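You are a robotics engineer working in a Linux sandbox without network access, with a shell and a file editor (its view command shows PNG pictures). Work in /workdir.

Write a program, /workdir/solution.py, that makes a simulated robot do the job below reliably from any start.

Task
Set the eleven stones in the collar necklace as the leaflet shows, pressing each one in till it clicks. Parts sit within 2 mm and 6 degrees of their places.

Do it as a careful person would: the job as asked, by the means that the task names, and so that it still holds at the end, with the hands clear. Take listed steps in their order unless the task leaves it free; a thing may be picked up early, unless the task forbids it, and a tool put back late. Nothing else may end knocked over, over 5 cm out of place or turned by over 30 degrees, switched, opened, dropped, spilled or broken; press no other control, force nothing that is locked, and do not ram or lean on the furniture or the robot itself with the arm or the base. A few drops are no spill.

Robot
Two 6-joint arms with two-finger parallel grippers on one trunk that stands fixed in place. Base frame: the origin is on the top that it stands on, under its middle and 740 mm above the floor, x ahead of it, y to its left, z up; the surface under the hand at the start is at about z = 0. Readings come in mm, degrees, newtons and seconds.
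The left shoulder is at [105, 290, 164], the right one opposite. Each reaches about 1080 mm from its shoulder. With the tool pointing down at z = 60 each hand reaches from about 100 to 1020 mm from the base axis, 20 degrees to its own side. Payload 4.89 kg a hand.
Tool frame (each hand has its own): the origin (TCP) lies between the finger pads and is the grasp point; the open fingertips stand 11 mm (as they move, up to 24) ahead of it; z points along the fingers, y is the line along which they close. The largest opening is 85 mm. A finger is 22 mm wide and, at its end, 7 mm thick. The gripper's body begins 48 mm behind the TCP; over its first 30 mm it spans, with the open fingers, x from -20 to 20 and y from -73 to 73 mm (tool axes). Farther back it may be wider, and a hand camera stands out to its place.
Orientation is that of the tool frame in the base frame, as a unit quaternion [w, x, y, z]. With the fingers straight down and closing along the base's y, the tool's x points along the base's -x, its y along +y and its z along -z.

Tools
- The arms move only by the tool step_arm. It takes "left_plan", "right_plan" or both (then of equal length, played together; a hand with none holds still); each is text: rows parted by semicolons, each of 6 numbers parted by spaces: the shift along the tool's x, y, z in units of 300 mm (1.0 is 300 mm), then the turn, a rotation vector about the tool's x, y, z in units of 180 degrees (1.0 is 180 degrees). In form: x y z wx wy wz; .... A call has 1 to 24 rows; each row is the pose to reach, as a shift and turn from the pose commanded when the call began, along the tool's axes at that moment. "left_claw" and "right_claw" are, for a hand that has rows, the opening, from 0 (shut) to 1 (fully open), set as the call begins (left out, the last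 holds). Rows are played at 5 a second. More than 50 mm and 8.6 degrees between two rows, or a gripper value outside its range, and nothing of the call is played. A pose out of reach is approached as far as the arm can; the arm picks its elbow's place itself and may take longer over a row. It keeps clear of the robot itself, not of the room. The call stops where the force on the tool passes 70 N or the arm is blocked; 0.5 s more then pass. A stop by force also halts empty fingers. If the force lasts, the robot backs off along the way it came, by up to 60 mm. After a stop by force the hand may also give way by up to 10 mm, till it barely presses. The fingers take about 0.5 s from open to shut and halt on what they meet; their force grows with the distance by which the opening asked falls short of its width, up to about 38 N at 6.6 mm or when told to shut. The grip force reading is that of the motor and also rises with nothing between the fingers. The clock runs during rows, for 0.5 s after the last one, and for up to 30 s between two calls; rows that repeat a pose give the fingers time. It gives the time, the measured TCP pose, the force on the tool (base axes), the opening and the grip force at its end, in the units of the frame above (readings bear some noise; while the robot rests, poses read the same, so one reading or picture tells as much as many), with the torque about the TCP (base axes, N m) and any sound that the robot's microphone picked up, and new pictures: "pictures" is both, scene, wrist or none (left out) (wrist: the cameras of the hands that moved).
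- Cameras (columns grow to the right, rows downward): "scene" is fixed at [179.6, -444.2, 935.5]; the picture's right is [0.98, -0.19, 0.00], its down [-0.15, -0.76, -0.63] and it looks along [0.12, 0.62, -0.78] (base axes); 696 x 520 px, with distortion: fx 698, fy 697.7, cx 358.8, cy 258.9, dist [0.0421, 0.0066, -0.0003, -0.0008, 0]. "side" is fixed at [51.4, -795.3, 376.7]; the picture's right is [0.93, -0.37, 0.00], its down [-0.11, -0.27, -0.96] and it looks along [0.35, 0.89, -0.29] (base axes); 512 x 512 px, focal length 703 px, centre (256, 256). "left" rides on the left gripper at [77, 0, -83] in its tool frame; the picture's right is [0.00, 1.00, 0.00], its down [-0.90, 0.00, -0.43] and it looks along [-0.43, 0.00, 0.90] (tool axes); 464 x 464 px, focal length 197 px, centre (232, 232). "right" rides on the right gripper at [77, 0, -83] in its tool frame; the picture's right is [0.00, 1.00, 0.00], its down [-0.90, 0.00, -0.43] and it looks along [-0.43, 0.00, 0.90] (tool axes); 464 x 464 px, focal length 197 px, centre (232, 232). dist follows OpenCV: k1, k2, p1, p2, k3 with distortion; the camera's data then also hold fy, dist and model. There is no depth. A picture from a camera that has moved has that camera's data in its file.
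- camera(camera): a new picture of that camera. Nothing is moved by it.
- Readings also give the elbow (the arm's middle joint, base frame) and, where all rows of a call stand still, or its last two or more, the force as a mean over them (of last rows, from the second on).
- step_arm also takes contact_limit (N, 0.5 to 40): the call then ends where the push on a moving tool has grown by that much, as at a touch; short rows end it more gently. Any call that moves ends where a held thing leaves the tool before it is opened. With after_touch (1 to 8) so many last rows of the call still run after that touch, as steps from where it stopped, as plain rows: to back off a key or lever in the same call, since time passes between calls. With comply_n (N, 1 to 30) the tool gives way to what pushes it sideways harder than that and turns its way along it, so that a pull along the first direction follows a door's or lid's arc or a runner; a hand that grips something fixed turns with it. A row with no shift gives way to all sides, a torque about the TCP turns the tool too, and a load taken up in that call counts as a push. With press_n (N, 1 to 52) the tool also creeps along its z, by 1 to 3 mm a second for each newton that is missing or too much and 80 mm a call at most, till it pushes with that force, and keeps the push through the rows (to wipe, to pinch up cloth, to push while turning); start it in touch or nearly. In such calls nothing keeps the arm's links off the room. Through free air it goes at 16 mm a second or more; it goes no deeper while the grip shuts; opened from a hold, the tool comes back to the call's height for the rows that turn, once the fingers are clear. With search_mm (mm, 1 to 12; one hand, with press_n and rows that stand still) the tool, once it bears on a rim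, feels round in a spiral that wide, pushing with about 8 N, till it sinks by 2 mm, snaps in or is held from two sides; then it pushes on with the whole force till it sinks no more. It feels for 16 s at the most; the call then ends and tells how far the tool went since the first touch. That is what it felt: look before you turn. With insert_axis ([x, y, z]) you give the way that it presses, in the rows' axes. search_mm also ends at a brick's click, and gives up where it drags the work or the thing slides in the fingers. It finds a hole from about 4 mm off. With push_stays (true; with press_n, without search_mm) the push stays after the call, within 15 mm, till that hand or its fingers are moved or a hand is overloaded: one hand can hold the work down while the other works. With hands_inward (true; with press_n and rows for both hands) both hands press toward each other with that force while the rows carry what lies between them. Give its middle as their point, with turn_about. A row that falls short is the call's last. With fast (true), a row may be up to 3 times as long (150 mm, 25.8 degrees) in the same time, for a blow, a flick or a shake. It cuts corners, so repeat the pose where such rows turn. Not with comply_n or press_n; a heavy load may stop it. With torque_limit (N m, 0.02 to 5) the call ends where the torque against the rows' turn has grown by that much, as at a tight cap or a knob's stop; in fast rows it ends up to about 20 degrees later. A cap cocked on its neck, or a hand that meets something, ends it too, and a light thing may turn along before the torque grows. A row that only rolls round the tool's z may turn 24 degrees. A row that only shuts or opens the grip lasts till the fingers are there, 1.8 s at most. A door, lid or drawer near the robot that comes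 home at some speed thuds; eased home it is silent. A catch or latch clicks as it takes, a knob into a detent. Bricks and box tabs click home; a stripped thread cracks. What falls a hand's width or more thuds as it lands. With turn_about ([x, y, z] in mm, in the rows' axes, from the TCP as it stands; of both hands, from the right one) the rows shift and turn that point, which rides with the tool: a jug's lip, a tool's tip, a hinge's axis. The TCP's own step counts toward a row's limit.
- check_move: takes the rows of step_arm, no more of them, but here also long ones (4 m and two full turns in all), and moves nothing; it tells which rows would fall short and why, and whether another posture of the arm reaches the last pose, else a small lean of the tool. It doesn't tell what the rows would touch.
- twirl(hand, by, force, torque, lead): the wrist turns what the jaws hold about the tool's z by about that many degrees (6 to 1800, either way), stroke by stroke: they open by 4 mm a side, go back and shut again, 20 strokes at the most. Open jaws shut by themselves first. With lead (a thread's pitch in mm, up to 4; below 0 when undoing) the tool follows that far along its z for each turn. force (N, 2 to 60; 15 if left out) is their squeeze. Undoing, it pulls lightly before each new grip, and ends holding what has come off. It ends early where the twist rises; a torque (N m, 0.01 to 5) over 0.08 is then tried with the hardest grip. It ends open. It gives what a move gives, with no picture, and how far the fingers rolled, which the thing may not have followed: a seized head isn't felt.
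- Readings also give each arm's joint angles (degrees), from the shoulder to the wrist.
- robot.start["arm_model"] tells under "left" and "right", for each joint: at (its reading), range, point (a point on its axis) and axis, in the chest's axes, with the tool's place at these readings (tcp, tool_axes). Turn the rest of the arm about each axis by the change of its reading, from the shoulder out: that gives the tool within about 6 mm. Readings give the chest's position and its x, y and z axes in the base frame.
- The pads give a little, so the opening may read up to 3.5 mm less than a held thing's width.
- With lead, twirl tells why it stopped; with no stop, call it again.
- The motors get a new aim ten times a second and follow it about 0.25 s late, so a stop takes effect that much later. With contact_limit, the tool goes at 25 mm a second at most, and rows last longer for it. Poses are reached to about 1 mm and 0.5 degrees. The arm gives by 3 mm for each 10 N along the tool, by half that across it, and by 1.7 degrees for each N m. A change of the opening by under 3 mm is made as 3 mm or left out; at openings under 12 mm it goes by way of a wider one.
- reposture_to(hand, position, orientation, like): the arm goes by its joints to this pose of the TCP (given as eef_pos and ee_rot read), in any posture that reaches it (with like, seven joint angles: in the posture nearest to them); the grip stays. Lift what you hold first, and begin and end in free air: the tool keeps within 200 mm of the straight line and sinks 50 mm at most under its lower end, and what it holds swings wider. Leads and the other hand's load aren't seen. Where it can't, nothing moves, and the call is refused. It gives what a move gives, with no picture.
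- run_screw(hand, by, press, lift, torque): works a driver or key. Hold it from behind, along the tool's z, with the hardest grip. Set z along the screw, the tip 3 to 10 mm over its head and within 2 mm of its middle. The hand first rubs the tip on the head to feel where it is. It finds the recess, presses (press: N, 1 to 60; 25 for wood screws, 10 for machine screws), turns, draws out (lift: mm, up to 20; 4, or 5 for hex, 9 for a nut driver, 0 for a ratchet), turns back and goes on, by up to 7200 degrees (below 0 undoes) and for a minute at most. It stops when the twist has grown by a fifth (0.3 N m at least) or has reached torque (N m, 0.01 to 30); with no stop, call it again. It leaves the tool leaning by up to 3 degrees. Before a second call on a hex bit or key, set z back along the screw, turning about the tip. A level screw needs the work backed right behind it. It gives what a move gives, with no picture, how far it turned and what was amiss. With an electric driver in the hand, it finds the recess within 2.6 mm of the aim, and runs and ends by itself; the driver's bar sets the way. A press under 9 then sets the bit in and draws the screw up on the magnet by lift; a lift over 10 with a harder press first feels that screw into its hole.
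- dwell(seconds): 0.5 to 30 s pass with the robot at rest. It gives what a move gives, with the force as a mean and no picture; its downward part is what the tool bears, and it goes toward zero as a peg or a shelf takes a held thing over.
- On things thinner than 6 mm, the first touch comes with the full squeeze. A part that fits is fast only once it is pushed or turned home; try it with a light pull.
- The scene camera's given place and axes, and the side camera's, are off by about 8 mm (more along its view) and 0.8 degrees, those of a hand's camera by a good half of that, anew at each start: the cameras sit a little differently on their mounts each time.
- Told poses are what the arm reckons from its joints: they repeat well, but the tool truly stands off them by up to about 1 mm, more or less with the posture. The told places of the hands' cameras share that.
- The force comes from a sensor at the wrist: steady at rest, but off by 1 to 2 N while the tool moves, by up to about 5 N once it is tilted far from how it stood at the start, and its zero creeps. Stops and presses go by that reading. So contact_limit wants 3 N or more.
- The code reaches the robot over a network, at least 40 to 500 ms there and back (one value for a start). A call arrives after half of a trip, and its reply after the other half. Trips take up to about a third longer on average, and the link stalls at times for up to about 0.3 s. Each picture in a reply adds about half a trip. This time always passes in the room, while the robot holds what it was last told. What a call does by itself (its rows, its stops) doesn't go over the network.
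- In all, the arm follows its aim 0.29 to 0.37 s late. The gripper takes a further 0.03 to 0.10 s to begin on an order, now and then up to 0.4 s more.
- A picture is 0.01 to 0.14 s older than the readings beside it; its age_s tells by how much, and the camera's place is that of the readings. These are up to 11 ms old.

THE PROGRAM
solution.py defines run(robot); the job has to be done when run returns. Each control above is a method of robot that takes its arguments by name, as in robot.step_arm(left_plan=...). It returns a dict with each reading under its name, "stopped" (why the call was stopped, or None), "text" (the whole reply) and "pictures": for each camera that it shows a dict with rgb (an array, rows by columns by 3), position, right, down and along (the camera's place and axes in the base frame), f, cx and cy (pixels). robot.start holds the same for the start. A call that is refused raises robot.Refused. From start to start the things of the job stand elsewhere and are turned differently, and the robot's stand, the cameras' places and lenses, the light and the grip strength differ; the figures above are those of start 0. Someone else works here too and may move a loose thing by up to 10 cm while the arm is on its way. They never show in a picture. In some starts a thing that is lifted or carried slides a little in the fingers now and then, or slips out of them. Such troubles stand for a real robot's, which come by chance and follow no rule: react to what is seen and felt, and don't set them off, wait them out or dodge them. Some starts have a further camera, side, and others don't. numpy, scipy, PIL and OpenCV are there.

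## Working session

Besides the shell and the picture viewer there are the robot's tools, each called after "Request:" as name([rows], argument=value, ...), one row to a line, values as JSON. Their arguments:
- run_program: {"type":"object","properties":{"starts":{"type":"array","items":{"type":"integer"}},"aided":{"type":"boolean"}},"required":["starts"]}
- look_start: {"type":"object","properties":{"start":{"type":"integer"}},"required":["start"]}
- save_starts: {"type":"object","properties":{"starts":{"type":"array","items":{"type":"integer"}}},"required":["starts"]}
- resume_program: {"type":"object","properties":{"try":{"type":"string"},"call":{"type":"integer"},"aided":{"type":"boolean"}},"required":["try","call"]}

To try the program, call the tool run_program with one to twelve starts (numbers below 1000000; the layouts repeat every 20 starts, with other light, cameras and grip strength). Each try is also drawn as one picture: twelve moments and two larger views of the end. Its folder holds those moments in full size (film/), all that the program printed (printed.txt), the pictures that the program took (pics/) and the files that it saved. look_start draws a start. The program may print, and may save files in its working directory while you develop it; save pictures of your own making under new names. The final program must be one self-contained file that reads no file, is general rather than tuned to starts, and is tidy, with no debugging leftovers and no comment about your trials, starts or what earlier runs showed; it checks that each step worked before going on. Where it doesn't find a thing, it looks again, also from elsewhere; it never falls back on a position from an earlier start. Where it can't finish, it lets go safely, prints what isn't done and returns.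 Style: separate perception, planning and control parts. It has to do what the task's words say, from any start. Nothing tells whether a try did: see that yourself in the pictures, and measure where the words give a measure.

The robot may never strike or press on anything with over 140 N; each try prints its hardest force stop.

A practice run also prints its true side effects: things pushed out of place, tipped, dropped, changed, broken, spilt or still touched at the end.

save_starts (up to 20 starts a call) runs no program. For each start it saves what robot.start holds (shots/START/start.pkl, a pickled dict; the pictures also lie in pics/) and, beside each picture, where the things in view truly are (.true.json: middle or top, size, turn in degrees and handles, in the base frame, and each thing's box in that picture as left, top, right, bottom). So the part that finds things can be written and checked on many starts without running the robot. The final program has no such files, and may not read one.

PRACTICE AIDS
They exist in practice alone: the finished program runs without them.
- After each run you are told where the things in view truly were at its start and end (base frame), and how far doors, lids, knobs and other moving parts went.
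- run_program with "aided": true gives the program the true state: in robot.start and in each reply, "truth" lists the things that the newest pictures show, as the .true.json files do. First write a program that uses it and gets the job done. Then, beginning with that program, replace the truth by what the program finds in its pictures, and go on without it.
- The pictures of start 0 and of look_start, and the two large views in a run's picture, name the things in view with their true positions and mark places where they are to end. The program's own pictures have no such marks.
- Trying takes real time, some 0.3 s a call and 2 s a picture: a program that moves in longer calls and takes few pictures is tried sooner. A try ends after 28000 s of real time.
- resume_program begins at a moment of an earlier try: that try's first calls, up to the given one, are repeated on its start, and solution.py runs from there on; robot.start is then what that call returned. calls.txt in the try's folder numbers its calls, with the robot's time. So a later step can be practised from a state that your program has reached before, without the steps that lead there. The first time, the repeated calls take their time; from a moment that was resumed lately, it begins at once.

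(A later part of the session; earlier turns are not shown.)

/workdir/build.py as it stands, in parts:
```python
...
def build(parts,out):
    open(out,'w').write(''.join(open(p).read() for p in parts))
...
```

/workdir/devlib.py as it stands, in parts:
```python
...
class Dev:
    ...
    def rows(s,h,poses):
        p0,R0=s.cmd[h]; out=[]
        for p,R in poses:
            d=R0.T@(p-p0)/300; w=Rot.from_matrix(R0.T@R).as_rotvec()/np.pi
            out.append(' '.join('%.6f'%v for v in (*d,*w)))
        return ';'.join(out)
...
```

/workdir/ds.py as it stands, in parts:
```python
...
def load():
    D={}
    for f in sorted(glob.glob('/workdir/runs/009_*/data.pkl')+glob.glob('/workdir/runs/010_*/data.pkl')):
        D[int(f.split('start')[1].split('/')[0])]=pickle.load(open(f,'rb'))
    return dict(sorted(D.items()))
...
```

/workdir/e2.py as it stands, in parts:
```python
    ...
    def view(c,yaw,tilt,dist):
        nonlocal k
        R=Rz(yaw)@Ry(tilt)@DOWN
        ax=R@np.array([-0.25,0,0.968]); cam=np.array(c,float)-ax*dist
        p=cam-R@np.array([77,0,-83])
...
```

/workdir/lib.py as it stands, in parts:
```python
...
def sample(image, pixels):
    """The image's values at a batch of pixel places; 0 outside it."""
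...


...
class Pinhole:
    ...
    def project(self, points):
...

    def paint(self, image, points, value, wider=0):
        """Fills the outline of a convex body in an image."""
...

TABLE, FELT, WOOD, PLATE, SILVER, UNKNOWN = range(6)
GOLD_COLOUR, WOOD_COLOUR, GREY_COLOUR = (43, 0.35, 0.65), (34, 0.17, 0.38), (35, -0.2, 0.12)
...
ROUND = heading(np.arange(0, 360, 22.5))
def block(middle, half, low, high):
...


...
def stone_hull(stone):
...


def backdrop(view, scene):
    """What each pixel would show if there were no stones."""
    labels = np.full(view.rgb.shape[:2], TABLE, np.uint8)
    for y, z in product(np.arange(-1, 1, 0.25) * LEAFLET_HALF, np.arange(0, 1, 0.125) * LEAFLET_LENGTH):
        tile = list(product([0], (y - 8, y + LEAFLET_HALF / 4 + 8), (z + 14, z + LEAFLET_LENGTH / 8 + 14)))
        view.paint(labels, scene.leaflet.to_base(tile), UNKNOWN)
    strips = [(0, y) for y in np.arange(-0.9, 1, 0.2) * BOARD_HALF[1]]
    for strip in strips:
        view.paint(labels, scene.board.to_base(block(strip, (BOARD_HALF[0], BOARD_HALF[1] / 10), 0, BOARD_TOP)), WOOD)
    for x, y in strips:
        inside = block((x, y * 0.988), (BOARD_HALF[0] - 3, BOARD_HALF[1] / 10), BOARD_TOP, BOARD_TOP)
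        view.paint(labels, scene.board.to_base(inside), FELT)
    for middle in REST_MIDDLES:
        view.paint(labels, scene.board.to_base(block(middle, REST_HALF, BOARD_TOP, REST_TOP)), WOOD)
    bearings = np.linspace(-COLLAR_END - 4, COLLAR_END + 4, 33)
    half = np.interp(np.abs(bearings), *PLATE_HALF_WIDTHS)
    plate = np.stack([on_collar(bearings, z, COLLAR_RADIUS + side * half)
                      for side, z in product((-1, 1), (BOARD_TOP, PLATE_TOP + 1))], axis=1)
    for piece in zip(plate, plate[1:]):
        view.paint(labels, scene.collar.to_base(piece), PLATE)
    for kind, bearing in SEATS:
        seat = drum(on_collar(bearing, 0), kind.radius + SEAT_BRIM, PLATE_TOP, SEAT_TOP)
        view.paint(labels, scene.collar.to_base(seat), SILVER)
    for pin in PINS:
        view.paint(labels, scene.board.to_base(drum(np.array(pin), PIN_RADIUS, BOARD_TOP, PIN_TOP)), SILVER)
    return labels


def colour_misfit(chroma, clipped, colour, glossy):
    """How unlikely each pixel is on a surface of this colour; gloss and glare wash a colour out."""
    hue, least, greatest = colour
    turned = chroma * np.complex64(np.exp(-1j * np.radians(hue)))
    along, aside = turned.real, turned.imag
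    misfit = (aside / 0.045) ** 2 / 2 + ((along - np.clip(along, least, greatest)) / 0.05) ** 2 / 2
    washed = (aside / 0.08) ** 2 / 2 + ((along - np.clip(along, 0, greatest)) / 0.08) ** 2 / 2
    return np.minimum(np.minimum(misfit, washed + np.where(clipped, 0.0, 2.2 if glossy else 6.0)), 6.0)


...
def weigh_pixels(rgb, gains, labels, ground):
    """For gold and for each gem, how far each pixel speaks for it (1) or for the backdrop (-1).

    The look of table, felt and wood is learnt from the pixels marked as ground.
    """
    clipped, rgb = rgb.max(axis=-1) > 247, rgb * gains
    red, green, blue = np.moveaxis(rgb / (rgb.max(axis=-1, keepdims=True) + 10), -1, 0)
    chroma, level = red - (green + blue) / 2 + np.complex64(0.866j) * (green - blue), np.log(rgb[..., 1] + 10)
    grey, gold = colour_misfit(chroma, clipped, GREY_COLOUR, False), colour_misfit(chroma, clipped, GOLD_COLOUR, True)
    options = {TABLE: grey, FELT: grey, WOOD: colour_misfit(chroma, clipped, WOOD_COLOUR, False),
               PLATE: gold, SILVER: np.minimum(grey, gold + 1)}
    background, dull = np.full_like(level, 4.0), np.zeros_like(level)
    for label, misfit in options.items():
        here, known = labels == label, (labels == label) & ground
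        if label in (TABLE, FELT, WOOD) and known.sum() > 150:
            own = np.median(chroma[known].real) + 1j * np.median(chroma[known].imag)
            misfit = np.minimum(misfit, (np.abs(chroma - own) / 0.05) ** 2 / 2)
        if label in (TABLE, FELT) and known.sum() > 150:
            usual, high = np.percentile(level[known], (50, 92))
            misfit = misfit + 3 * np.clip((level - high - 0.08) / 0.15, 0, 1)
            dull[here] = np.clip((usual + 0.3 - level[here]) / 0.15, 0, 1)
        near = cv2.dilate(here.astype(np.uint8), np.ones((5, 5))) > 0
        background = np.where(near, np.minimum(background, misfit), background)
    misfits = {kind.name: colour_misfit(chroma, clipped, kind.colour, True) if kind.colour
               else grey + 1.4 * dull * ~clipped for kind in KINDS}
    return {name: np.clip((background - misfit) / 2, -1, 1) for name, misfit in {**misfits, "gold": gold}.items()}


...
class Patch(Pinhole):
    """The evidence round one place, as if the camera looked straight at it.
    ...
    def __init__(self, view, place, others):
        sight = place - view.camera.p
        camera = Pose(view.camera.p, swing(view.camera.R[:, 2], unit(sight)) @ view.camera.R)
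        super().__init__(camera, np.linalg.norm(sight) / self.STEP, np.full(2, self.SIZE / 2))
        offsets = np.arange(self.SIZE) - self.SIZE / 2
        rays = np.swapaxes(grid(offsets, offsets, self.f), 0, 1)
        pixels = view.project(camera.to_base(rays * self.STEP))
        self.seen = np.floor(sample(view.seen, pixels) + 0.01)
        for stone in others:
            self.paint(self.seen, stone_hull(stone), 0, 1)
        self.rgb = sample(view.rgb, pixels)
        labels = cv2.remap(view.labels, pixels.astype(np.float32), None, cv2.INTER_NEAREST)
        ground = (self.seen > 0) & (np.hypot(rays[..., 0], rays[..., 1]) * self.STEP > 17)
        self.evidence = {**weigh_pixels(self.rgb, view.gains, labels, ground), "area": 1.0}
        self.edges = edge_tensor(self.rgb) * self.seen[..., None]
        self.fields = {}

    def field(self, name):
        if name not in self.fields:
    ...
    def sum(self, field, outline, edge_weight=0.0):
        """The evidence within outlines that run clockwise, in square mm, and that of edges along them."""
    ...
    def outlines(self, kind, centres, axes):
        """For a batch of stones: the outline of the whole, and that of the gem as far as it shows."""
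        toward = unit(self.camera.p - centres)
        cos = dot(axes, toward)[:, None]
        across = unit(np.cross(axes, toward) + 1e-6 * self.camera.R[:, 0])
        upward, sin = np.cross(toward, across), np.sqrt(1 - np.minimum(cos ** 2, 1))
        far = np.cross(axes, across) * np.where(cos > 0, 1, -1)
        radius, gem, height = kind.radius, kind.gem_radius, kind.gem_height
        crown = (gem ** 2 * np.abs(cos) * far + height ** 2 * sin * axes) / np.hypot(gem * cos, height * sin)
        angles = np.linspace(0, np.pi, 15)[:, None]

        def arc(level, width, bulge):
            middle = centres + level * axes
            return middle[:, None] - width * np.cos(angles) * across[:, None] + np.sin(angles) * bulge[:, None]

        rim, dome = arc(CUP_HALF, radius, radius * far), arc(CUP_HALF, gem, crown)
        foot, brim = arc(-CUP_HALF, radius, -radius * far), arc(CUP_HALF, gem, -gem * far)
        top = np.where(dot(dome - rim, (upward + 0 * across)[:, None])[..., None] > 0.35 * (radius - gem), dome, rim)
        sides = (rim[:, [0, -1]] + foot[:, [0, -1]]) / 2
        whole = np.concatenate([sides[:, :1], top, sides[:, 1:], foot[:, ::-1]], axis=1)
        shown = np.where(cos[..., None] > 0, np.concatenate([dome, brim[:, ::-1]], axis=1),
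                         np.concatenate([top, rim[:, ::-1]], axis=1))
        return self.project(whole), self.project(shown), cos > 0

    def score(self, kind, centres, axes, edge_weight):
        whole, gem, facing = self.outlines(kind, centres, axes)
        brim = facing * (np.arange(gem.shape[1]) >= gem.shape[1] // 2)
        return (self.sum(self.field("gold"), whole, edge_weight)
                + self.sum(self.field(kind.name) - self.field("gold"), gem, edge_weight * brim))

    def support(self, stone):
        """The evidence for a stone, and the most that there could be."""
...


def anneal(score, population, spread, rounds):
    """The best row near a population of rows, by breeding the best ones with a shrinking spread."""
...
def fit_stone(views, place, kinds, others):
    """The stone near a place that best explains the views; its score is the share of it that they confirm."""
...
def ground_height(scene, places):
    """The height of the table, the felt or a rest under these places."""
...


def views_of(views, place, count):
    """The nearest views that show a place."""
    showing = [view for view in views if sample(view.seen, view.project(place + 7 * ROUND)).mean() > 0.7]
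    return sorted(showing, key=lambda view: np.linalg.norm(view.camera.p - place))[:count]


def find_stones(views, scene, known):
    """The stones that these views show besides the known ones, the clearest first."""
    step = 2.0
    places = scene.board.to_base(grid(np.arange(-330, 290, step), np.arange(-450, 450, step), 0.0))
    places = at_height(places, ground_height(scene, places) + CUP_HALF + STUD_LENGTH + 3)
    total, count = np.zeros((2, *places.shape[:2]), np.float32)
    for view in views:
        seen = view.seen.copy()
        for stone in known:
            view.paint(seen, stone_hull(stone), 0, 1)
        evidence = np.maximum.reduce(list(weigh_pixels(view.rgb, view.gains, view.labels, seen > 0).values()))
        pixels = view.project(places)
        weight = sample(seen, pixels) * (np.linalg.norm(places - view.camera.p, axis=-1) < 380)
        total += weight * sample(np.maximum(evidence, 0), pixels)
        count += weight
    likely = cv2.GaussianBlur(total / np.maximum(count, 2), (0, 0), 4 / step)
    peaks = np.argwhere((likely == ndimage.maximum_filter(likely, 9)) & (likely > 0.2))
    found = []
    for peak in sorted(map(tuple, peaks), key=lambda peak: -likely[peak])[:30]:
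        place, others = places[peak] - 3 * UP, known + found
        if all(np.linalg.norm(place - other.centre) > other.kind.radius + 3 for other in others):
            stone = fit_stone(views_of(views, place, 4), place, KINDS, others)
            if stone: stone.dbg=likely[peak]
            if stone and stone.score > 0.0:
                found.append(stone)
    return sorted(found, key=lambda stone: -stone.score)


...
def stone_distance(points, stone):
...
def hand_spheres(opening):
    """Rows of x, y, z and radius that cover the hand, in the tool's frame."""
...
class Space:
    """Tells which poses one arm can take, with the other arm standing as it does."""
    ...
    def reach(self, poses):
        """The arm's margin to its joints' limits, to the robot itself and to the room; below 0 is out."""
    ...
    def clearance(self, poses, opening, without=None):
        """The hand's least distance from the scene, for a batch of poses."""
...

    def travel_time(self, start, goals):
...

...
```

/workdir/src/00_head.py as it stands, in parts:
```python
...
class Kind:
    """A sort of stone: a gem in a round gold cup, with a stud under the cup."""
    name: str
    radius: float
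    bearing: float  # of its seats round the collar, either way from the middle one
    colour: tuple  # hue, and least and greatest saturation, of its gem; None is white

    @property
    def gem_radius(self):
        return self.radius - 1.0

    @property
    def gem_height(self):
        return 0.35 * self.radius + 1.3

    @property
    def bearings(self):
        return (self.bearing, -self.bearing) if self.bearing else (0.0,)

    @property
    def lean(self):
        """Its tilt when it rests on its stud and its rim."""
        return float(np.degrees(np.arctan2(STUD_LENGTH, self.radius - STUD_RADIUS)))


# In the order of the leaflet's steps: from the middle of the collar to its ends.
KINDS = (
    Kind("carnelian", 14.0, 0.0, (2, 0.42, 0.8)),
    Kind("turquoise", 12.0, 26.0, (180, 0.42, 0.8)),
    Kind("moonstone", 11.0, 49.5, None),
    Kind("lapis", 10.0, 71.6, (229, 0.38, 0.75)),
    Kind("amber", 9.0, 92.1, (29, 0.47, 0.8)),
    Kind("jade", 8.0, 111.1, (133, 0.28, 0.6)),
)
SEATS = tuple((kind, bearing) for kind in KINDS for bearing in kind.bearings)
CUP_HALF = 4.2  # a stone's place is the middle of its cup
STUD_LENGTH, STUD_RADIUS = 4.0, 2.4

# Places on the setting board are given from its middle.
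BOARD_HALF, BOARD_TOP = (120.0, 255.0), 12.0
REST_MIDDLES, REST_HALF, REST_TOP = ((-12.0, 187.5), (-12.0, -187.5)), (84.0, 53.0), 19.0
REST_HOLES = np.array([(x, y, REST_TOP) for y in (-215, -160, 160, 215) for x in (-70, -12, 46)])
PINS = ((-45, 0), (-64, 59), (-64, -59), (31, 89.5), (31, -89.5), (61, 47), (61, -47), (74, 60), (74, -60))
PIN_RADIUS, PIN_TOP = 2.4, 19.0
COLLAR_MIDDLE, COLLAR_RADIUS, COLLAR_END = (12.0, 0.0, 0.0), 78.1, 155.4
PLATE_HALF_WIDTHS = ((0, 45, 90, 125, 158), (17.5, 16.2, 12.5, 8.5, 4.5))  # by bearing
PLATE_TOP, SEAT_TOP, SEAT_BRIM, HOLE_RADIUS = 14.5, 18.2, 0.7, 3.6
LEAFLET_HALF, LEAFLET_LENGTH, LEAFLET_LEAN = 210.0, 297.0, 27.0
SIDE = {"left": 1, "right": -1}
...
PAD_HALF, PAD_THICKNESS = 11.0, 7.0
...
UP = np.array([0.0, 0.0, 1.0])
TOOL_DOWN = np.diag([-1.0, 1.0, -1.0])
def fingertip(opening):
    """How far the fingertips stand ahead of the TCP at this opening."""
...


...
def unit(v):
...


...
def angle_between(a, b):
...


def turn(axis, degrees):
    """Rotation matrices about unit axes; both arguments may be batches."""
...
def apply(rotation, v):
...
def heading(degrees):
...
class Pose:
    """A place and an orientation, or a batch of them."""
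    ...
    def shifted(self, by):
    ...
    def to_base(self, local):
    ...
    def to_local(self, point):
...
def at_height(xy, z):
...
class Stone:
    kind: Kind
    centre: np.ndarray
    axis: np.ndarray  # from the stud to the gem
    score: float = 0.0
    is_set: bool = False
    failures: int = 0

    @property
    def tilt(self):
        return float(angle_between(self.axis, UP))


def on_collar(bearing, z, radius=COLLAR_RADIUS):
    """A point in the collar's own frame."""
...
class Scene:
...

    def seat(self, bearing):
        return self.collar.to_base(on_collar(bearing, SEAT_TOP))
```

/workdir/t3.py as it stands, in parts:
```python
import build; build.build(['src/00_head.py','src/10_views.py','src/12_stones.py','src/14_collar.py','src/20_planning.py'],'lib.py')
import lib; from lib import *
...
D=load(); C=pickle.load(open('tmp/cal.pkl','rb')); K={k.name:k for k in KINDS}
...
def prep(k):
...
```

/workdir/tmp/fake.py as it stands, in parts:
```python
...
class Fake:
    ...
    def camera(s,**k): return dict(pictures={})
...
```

```bash
cd /workdir && python3 - <<'E'
s=open('src/00_head.py').read()
s=s.replace("((0, 45, 90, 125, 158), (17.5, 16.2, 12.5, 8.5, 4.5))","((0, 110, 132, 158), (17.5, 10.8, 6.5, 4.3))").replace("0.7, 3.6","0.75, 3.4")
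a=s.index("    @property\n    def lean"); b=s.index("# In the order")
s=s[:a]+'''    def height(self, tilt):
        """How high its middle lies when it touches level ground at this tilt."""
        sin, cos = np.sin(np.radians(tilt)), np.cos(np.radians(tilt))
        return max(self.radius * sin + CUP_HALF * abs(cos), STUD_RADIUS * sin + (CUP_HALF + STUD_LENGTH) * cos,
                   np.hypot(self.gem_radius * sin, self.gem_height * cos) - CUP_HALF * cos)


'''+s[b:]
s=s.replace('''    score: float = 0.0
    is_set: bool = False
    failures: int = 0
''','''    score: float = 0.0  # how far the pictures bear it out, up to 1
    seat: float = None  # the bearing of the seat that it has clicked into
    inspected: bool = False
    setbacks: int = 0

    @property
    def is_set(self):
        return self.seat is not None
''')
s=s.replace('''    def seat(self, bearing):
        return self.collar.to_base(on_collar(bearing, SEAT_TOP))
''','''    @property
    def loose(self):
        return [stone for stone in self.stones if not stone.is_set]

    def others(self, stone):
        return [other for other in self.stones if other is not stone]

    def free_seats(self, kind):
        return [bearing for bearing in kind.bearings if all(stone.seat != bearing for stone in self.stones)]

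    def seated(self, bearing):
        """Where the middle of a stone lies when it is home in this seat."""
        return self.collar.to_base(on_collar(bearing, SEAT_TOP + CUP_HALF))


@dataclass(frozen=True)
class Hold:
    """How a stone lies between the pads, which press on the side of its cup."""
    kind: Kind
    angle: float  # of its axis about the closing line; at 0 the gem faces the palm
    aside: float  # of its middle, along the tool's x
    depth: float  # of its middle, behind the fingertips

    @property
    def width(self):
        return 2 * self.kind.radius

    @property
    def centre(self):
        return np.array([self.aside, 0.0, fingertip(self.width) - self.depth])

    @property
    def axis(self):
        return -turn([0, 1, 0], self.angle)[:, 2]

    @property
    def purchase(self):
        """The length of the cup's side that the pads surely cover."""
        line = self.centre + np.linspace(-CUP_HALF, CUP_HALF, 43)[:, None] * self.axis
        beyond = np.column_stack([np.abs(line[:, 0]) - PAD_HALF, line[:, 2] - fingertip(self.width)]) + 3.5
        return 2 * CUP_HALF * np.mean(np.linalg.norm(np.maximum(beyond, 0), axis=1) < 3.0)

    def tool_poses(self, centres, axes, closings):
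        """Tool poses that hold a stone so, for batches of its place, its axis and the closing line."""
        axes, closings = np.broadcast_arrays(axes, closings)
        R = np.stack([np.cross(axes, closings), closings, -axes], axis=-1) @ turn([0, 1, 0], -self.angle)
        return Pose(centres - apply(R, self.centre), R)
''')
open('src/00_head.py','w').write(s)

s=open('src/12_stones.py').read()
s=s.replace("TABLE, FELT, WOOD, PLATE, SILVER, UNKNOWN = range(6)","TABLE, FELT, WOOD, PLATE, SILVER, PAPER, PRINT = range(7)")
a=s.index("    for y, z in product(np.arange(-1, 1, 0.25)"); b=s.index("    strips = ")
s=s[:a]+'''    bands = [(PAPER, -3, 20)] + [(PRINT, z, z + 40) for z in np.arange(20, LEAFLET_LENGTH, 40)]
    for (label, low, high), y in product(bands, np.arange(-0.875, 1, 0.25) * LEAFLET_HALF):
        view.paint(labels, scene.leaflet.to_base(block((0, y), (0, LEAFLET_HALF / 8 + 8), low, high)), label)
'''+s[b:]
s=s.replace("PLATE: gold, SILVER: np.minimum(grey, gold + 1)}","PLATE: gold, SILVER: np.minimum(grey, gold + 1), PAPER: grey}")
s=s.replace('''    washed = (aside / 0.08) ** 2 / 2 + ((along - np.clip(along, 0, greatest)) / 0.08) ** 2 / 2
''','''    aside = aside - clipped * np.clip(aside, 0, 0.3 * np.abs(along))  # overexposure turns warm hues yellow
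    washed = (aside / 0.06) ** 2 / 2 + ((along - np.clip(along, 0, greatest)) / 0.08) ** 2 / 2
''')
s=s.replace('''        for stone in others:
            self.paint(self.seen, stone_hull(stone), 0, 1)
        self.rgb = sample(view.rgb, pixels)
        labels = cv2.remap(view.labels, pixels.astype(np.float32), None, cv2.INTER_NEAREST)
''','''        self.rgb = sample(view.rgb, pixels)
        labels = cv2.remap(view.labels, pixels.astype(np.float32), None, cv2.INTER_NEAREST)
        for stone in others:
            if np.linalg.norm(stone.centre - camera.p) > np.linalg.norm(sight) + 20:
                self.paint(labels, stone_hull(stone), PLATE)
            else:
                self.paint(self.seen, stone_hull(stone), 0, 1)
''')
s=s.replace('''        brim = facing * (np.arange(gem.shape[1]) >= gem.shape[1] // 2)
        return (self.sum(self.field("gold"), whole, edge_weight)
                + self.sum(self.field(kind.name) - self.field("gold"), gem, edge_weight * brim))
''','''        brim = (facing > 0) * (np.arange(gem.shape[1]) >= gem.shape[1] // 2)
        stud = self.project(centres - (CUP_HALF + 2.5) * axes)[:, None] + STUD_RADIUS / self.STEP * ROUND[::2, :2]
        return (self.sum(self.field("gold"), whole, edge_weight)
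                + self.sum(self.field(kind.name) - self.field("gold"), gem, edge_weight * brim)
                - np.clip(-4 * facing[:, 0] - 1.6, 0, 1.5) * self.sum(self.field("gold"), stud))
''').replace("self.project(shown), cos > 0","self.project(shown), cos")
s=s.replace('''            if stone: stone.dbg=likely[peak]
            if stone and stone.score > 0.0:
''','''            if stone and stone.score > 0.22 and may_lie_there(scene, stone):
''')
s=s.replace('''def views_of(''','''def may_lie_there(scene, stone):
    """Whether a stone rests on something, and not inside the leaflet or the robot's post."""
    over = stone.centre[2] - stone.kind.height(stone.tilt)
    on_sheet = scene.leaflet.to_local(stone.centre)
    in_leaflet = on_sheet[0] > -5 and abs(on_sheet[1]) < LEAFLET_HALF
    return -4 < over < 34 and not in_leaflet and np.hypot(*stone.centre[:2]) > 70


def views_of(''')
s+='''

def settled(scene, stone):
    """The stone as it must stand, if it was found nearly upright on level ground."""
    height = ground_height(scene, stone.centre) + CUP_HALF + STUD_LENGTH
    if stone.tilt > 7 or abs(stone.centre[2] - height) > 1.8:
        return stone
    return replace(stone, axis=UP, centre=at_height(stone.centre, height + np.clip(stone.centre[2] - height, -0.8, 0.8)))


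def fit_hold(view, hold, others):
    """How the stone lies in the hand now, given how it was taken, and how far the picture bears that out."""
    patch = Patch(view, view.tool.to_base(hold.centre), others)
    taken = np.array([hold.angle, hold.aside, hold.depth])

    def placed(rows):
        centres = np.column_stack([rows[:, 1], 0 * rows[:, 1], fingertip(hold.width) - rows[:, 2]])
        return view.tool.to_base(centres), apply(view.tool.R, -turn([0, 1, 0], rows[:, 0])[..., 2])

    def score(rows):
        return patch.score(hold.kind, *placed(rows), 2.0) - 6 * np.abs((rows - taken) / (6, 1, 1)).sum(axis=1)

    spread = np.array([12.0, 2.5, 2.5])
    row, _ = anneal(score, taken + spread * np.random.default_rng(0).standard_normal((500, 3)), spread / 3, 10)
    found, possible = patch.support(Stone(hold.kind, *(v[0] for v in placed(row[None]))))
    return Hold(hold.kind, *row), found / max(possible, 1.0)
'''
open('src/12_stones.py','w').write(s)
s=open('t3.py').read().replace('UNKNOWN','PRINT'); open('t3.py','w').write(s)
s=open('t5.py').read().replace('f.dbg','0'); open('t5.py','w').write(s)
E
cat > src/22_grasps.py <<'E'


# ======================================================================================
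# Planning: taking a stone and putting it somewhere
# ======================================================================================

BACK_OFF, HOVER = 32.0, 30.0
RELEASE_GAP = 6.0
MOST_TOOL_TILT = 56.0
# Tilts at which a stone may be let go, with the cost of the work that is left after that.
RELEASES = ((0, 0.0), (12, 0.6), (24, 0.8), (36, 1.6), (90, 8.0), (82, 8.5), (98, 9.0))
# Places on the felt and the table, from the board's middle, where a stone may wait.
WAITING_PLACES = [(x, y) for x, ys in ((14, (0,)), (-88, (-100, 100)), (-165, np.arange(-150, 151, 50)),
                                       (-12, (-187, 187)), (-100, (-300, 300)), (0, (-300, 300))) for y in ys]


@dataclass
class Transfer:
    """One pick and place; the stone goes into a seat if it names one."""
    hold: Hold
    opening: float
    pick: Pose
    place: Pose = None
    seat: float = None
    cost: float = 0.0


def backed_off(poses, distance=BACK_OFF):
    return poses.shifted(-distance * poses.R[..., 2])


def tool_tilt(poses):
    return angle_between(poses.R[..., 2], -UP)


def stop_cost(space, poses, hold, opening, stone):
    """The cost of going to each pose, closing or opening there and leaving again; infinite where that can't be."""
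    cost = np.full(len(poses.p), np.inf)
    tests = ((lambda q: MOST_TOOL_TILT - tool_tilt(q), 0.0, 0.0),
             (lambda q: space.clearance(q, hold.width, stone), 0.9, 2.0),
             (lambda q: space.clearance(q, opening, stone), 0.9, 2.0),
             (lambda q: space.clearance(backed_off(q, 10), opening, stone), 0.9, 0.0),
             (lambda q: space.clearance(q.shifted(10 * UP), hold.width, stone), 0.9, 0.0),
             (lambda q: np.minimum.reduce([space.reach(r) for r in (q, backed_off(q), q.shifted(HOVER * UP))]), 0.0, 0.0))
    left, tight = np.arange(len(cost)), np.zeros(len(cost))
    for test, least, ample in tests:
        margin = test(poses[left])
        tight[left] = np.maximum(tight[left], ample - margin)
        left = left[margin > least]
        if not len(left):
            return cost
    cost[left] = 1.5 * tight[left] + (tool_tilt(poses[left]) / 35) ** 2
    return cost


def best_pick(space, start, stone, hold):
    """The cheapest way to take the stone in this hold, or None."""
    level = unit(np.cross(UP, stone.axis)) if stone.tilt > 0.5 else np.array([0.0, 1.0, 0.0])
    poses = hold.tool_poses(stone.centre, stone.axis, apply(turn(stone.axis, np.arange(0.0, 360, 10)), level))
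    for gap, penalty in ((10.0, 0.0), (5.0, 1.0)):
        cost = stop_cost(space, poses, hold, hold.width + gap, stone) + penalty
        if np.isfinite(cost).any():
            cost += space.travel_time(start, poses) / 6 + np.abs(poses.R[:, 2, 1]) * 2
            return Transfer(hold, hold.width + gap, poses[np.argmin(cost)], cost=cost.min())
    return None


def has_room(scene, stone, centre, gap):
    """Whether the stone could come down on a place without touching another."""
    rim = centre + (stone.kind.radius + gap) * ROUND
    points = np.concatenate([at_height(np.vstack([rim, centre]), centre[2] + z) for z in (-4, 0, 4, 10)])
    return all(stone_distance(points, other).min() > 0 for other in scene.others(stone))


def best_seat(space, start, stone, hold):
    """The cheapest way to bring a held stone into a free seat of its kind: cost, pose and seat; or None."""
    options = []
    for bearing in space.scene.free_seats(stone.kind):
        centre = space.scene.seated(bearing)
        if has_room(space.scene, stone, centre, 2.5):
            poses = hold.tool_poses(centre, UP, heading(np.arange(0.0, 360, 10)))
            cost = stop_cost(space, poses, hold, hold.width + RELEASE_GAP, stone) + space.travel_time(start, poses) / 6
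            radial = unit(at_height(centre - space.scene.collar.p, 0.0))
            cost += 2 * (1 - np.abs(poses.R[..., 1] @ radial))
            options.append((cost.min(), poses[np.argmin(cost)], bearing))
    best = min(options, key=lambda option: option[0], default=None)
    return best if best and np.isfinite(best[0]) else None


def plan_setting(space, start, stone):
    """The cheapest transfer of a stone straight into its seat, or None."""
    def awkwardness(hold):
        return abs(hold.angle) / 6 + abs(hold.aside) / 3 + abs(hold.depth - 1.6) * 1.5

    holds = [Hold(stone.kind, *row) for row in product((0, 5, -5, 10, -10, 15, -15), (0, 2.5, -2.5), (1.6, 1.0))]
    best = None
    for hold in sorted(holds, key=awkwardness):
        if best and best.cost < awkwardness(hold) + 1.0:
            break
        pick = best_pick(space, start, stone, hold)
        seat = pick and best_seat(space, pick.pick, stone, hold)
        if seat and (not best or pick.cost + seat[0] + awkwardness(hold) < best.cost):
            best = replace(pick, place=seat[1], seat=seat[2], cost=pick.cost + seat[0] + awkwardness(hold))
    return best


def release_options(hold):
    """Ways to let go of a held stone on level ground, cheapest first: cost, signed tilt and height of its middle."""
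    spheres, options = hand_spheres(hold.width), []
    for (tilt, work_left), sign in product(RELEASES, (1, -1)):
        pose = hold.tool_poses(np.zeros(3), turn([0, 1, 0], sign * tilt)[:, 2], np.array([0.0, 1.0, 0.0]))
        hand_below = -(pose.to_base(spheres[:, :3])[:, 2] - spheres[:, 3]).min()
        fall = max(hand_below + 1.1 - hold.kind.height(tilt), 0.0)
        if tool_tilt(pose) < MOST_TOOL_TILT and fall < 3.0 and (tilt or sign > 0):
            options.append((work_left + fall + (tool_tilt(pose) / 35) ** 2, sign * tilt, hold.kind.height(tilt) + fall))
    return sorted(options)


def best_waiting_place(space, start, stone, hold, tilt, height):
    """The cheapest pose in which to let go of a held stone on a free place, or None."""
    scene, options = space.scene, []
    closings = heading(np.arange(0.0, 360, 20))
    axes = apply(turn(closings, np.full(len(closings), float(tilt))), UP)
    for place in WAITING_PLACES:
        centre = scene.board.to_base((*place, 0))
        centre = at_height(centre, ground_height(scene, centre) + height)
        if has_room(scene, stone, centre, 12) and has_room(scene, stone, centre, 26):
            poses = hold.tool_poses(centre, axes, closings)
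            cost = stop_cost(space, poses, hold, hold.width + RELEASE_GAP, stone) + space.travel_time(start, poses) / 6
            cost += np.hypot(centre[0] - 350, centre[1]) / 100 + (centre[2] - height > BOARD_TOP + 1)
            options.append((cost.min(), poses[np.argmin(cost)]))
    best = min(options, key=lambda option: option[0], default=None)
    return best[1] if best and np.isfinite(best[0]) else None


def plan_turning(space, start, stone):
    """The cheapest transfer of a stone to a waiting place, as much nearer upright as one grasp allows; or None."""
    options = []
    for row in product(np.arange(-180, 180, 6.0), (0, 2.5, -2.5, 4.5, -4.5, 6, -6), (1.2, 2.0, 3.0, 4.5)):
        hold = Hold(stone.kind, *row)
        if abs(abs(hold.angle) - stone.tilt) < MOST_TOOL_TILT and hold.purchase >= 4.6:
            shaky = max(7 - hold.purchase, 0) / 2 + abs(hold.aside) / 8 + max(2.5 - hold.depth, 0) / 2
            options += [(cost + shaky, hold, tilt, height) for cost, tilt, height in release_options(hold)[:2]]
    best, picks = None, {}
    for cost, hold, tilt, height in sorted(options, key=lambda option: option[0]):
        if best and best.cost < cost + (max(abs(stone.tilt - abs(hold.angle)), 0) / 35) ** 2:
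            continue
        if hold not in picks:
            picks[hold] = best_pick(space, start, stone, hold)
        pick = picks[hold]
        if pick and (not best or cost + pick.cost < best.cost):
            place = best_waiting_place(space, pick.pick, stone, hold, tilt, height)
            best = replace(pick, place=place, cost=cost + pick.cost) if place else best
    return best
E
sed -i "s#'src/20_planning.py'#'src/20_planning.py','src/22_grasps.py'#" t3.py
cat > t7.py <<'E'
from t3 import *
out={}
for k,d in D.items():
    sc,V=prep(k); ST=[t for t in d['truth'] if 'stone' in t['name']]
    sc.stones=[Stone(K[t['name'].split()[0]],np.array(t['centre']),UP) for t in ST]
    for i,t in enumerate(ST):
        W=[w for v,w in V if v['tag']=='stone%d'%i]
        if t['tilt']>3:
            st=fit_stone(W,np.array(t['centre']),[sc.stones[i].kind],sc.others(sc.stones[i])); sc.stones[i]=st
    out[k]=sc
pickle.dump(out,open('tmp/scenes.pkl','wb'))
E
python3 t7.py; cat > t8.py <<'E'
import build; build.build(['src/00_head.py','src/10_views.py','src/12_stones.py','src/14_collar.py','src/20_planning.py','src/22_grasps.py'],'lib.py')
from lib import *
import pickle,time
S=pickle.load(open('tmp/scenes.pkl','rb'))
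for k,sc in S.items():
    for st in sc.stones:
        h='left' if st.centre[1]>0 else 'right'; s=SIDE[h]
        sp=Space(sc,h,Pose(np.array([420.,-s*290,400]),TOOL_DOWN)); start=Pose(st.centre+[0,0,80],TOOL_DOWN)
        t0=time.time(); p=plan_setting(sp,start,st); kind='set'
        if p is None: p=plan_turning(sp,start,st); kind='turn'
        if kind=='set' and p.cost<3: continue
        msg='%d %s %s t%d %s %.1fs '%(k,st.kind.name[:4],st.centre.round().astype(int),st.tilt,kind,time.time()-t0)
        if p: msg+='hold %d %.1f %.1f gap %d picktilt %d placetilt %d end %d cost %.1f'%(p.hold.angle,p.hold.aside,p.hold.depth,p.opening-p.hold.width,tool_tilt(p.pick),tool_tilt(p.place),angle_between(p.place.R@p.hold.axis,UP),p.cost)
        print(msg)
E
python3 t8.py
```

```text
0 carn [266  20  20] t17 set 0.6s hold -5 0.0 1.0 gap 10 picktilt 14 placetilt 4 end 0 cost 3.4
0 turq [278 -15  21] t21 set 1.2s hold -10 0.0 1.0 gap 10 picktilt 13 placetilt 9 end 0 cost 3.6
0 turq [195 271   9] t0 set 1.5s hold -15 0.0 1.6 gap 10 picktilt 14 placetilt 14 end 0 cost 4.6
0 jade [436 242  20] t0 set 0.3s hold -10 0.0 1.6 gap 10 picktilt 9 placetilt 9 end 0 cost 3.2
1 turq [ 247 -339    9] t0 turn 4.1s hold -18 -4.5 4.5 gap 10 picktilt 17 placetilt 17 end 0 cost 1.3
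1 lapi [ 414 -338    9] t178 turn 2.8s hold 126 -6.0 2.0 gap 10 picktilt 53 placetilt 27 end 98 cost 14.0
1 ambe [220  68   9] t86 turn 2.4s hold -66 0.0 2.0 gap 10 picktilt 20 placetilt 29 end 36 cost 3.0
2 ambe [ 211 -289    8] t0 set 1.1s hold -15 0.0 1.6 gap 10 picktilt 14 placetilt 14 end 0 cost 3.7
2 jade [ 252 -263   20] t34 turn 6.1s hold -48 -6.0 3.0 gap 10 picktilt 13 placetilt 23 end 24 cost 2.3
3 turq [365 -61  20] t20 turn 4.0s hold -12 2.5 3.0 gap 10 picktilt 10 placetilt 11 end 0 cost 1.2
3 turq [452 140  21] t0 turn 1.7s hold 0 0.0 4.5 gap 10 picktilt 0 placetilt 0 end 0 cost 0.0
5 lapi [ 229 -321   11] t47 turn 9.2s hold -66 -4.5 3.0 gap 10 picktilt 20 placetilt 42 end 24 cost 3.5
5 ambe [139 -57  10] t90 turn 3.3s hold 66 0.0 2.0 gap 10 picktilt 24 placetilt 29 end 35 cost 3.2
5 jade [ 436 -361    9] t92 turn 2.8s hold 66 0.0 2.0 gap 10 picktilt 26 placetilt 29 end 36 cost 4.0
7 carn [310  39  21] t0 turn 1.9s hold 0 0.0 4.5 gap 10 picktilt 0 placetilt 0 end 0 cost 0.0
7 moon [506 -92   8] t179 turn 3.3s hold 132 -4.5 2.0 gap 10 picktilt 47 placetilt 34 end 98 cost 13.5
8 lapi [226 171   9] t45 turn 4.1s hold -42 -6.0 3.0 gap 10 picktilt 3 placetilt 18 end 24 cost 1.9
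8 jade [332 162  20] t0 set 0.8s hold -10 0.0 1.0 gap 10 picktilt 9 placetilt 9 end 0 cost 4.3
9 lapi [ 475 -327   10] t48 turn 5.1s hold 30 6.0 3.0 gap 10 picktilt 18 placetilt 29 end 0 cost 2.1
9 lapi [207  24   8] t177 turn 2.7s hold 126 -6.0 2.0 gap 10 picktilt 51 placetilt 28 end 98 cost 13.6
9 ambe [252 -38  20] t179 turn 2.9s hold 126 -4.5 1.2 gap 10 picktilt 53 placetilt 28 end 98 cost 14.3
9 jade [ 500 -160    8] t152 turn 2.8s 
10 lapi [205 225   8] t176 turn 2.0s hold 126 -4.5 2.0 gap 10 picktilt 50 placetilt 28 end 98 cost 13.2
12 turq [ 228 -222   11] t41 turn 5.5s hold -48 -6.0 3.0 gap 10 picktilt 6 placetilt 23 end 23 cost 2.2
13 moon [202 143   9] t177 turn 2.1s hold 126 -4.5 3.0 gap 10 picktilt 51 placetilt 27 end 98 cost 12.6
13 ambe [ 228 -139    9] t53 turn 5.4s hold -54 -6.0 4.5 gap 10 picktilt 8 placetilt 29 end 24 cost 2.9
13 jade [223 257   8] t0 set 0.5s hold -10 -2.5 1.6 gap 10 picktilt 9 placetilt 9 end 0 cost 3.1
14 carn [228  79  12] t36 set 0.8s hold -10 0.0 1.0 gap 10 picktilt 26 placetilt 9 end 0 cost 3.8
14 turq [ 438 -327   12] t43 set 1.2s hold 15 0.0 1.6 gap 10 picktilt 28 placetilt 14 end 0 cost 5.1
14 moon [ 521 -282   12] t88 turn 3.1s hold -66 0.0 3.0 gap 10 picktilt 22 placetilt 29 end 36 cost 2.8
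14 ambe [255 -14  20] t176 turn 2.9s hold 126 -4.5 2.0 gap 10 picktilt 50 placetilt 28 end 98 cost 13.6
15 ambe [ 482 -298    8] t177 turn 2.8s hold 126 -6.0 2.0 gap 10 picktilt 52 placetilt 27 end 98 cost 14.9
15 jade [238 318   8] t0 set 1.3s hold -15 0.0 1.6 gap 10 picktilt 14 placetilt 14 end 0 cost 3.7
16 moon [ 204 -301    9] t176 turn 2.3s hold 126 -4.5 3.0 gap 10 picktilt 50 placetilt 27 end 98 cost 12.5
16 ambe [222  81   8] t29 set 0.6s hold -15 -2.5 1.0 gap 10 picktilt 16 placetilt 14 end 0 cost 6.7
19 jade [387 217   7] t179 turn 3.1s hold 126 -6.0 1.2 gap 10 picktilt 54 placetilt 28 end 98 cost 17.1
37 ambe [320 205   9] t88 turn 4.5s hold 78 4.5 3.0 gap 10 picktilt 10 placetilt 41 end 36 cost 4.0
```

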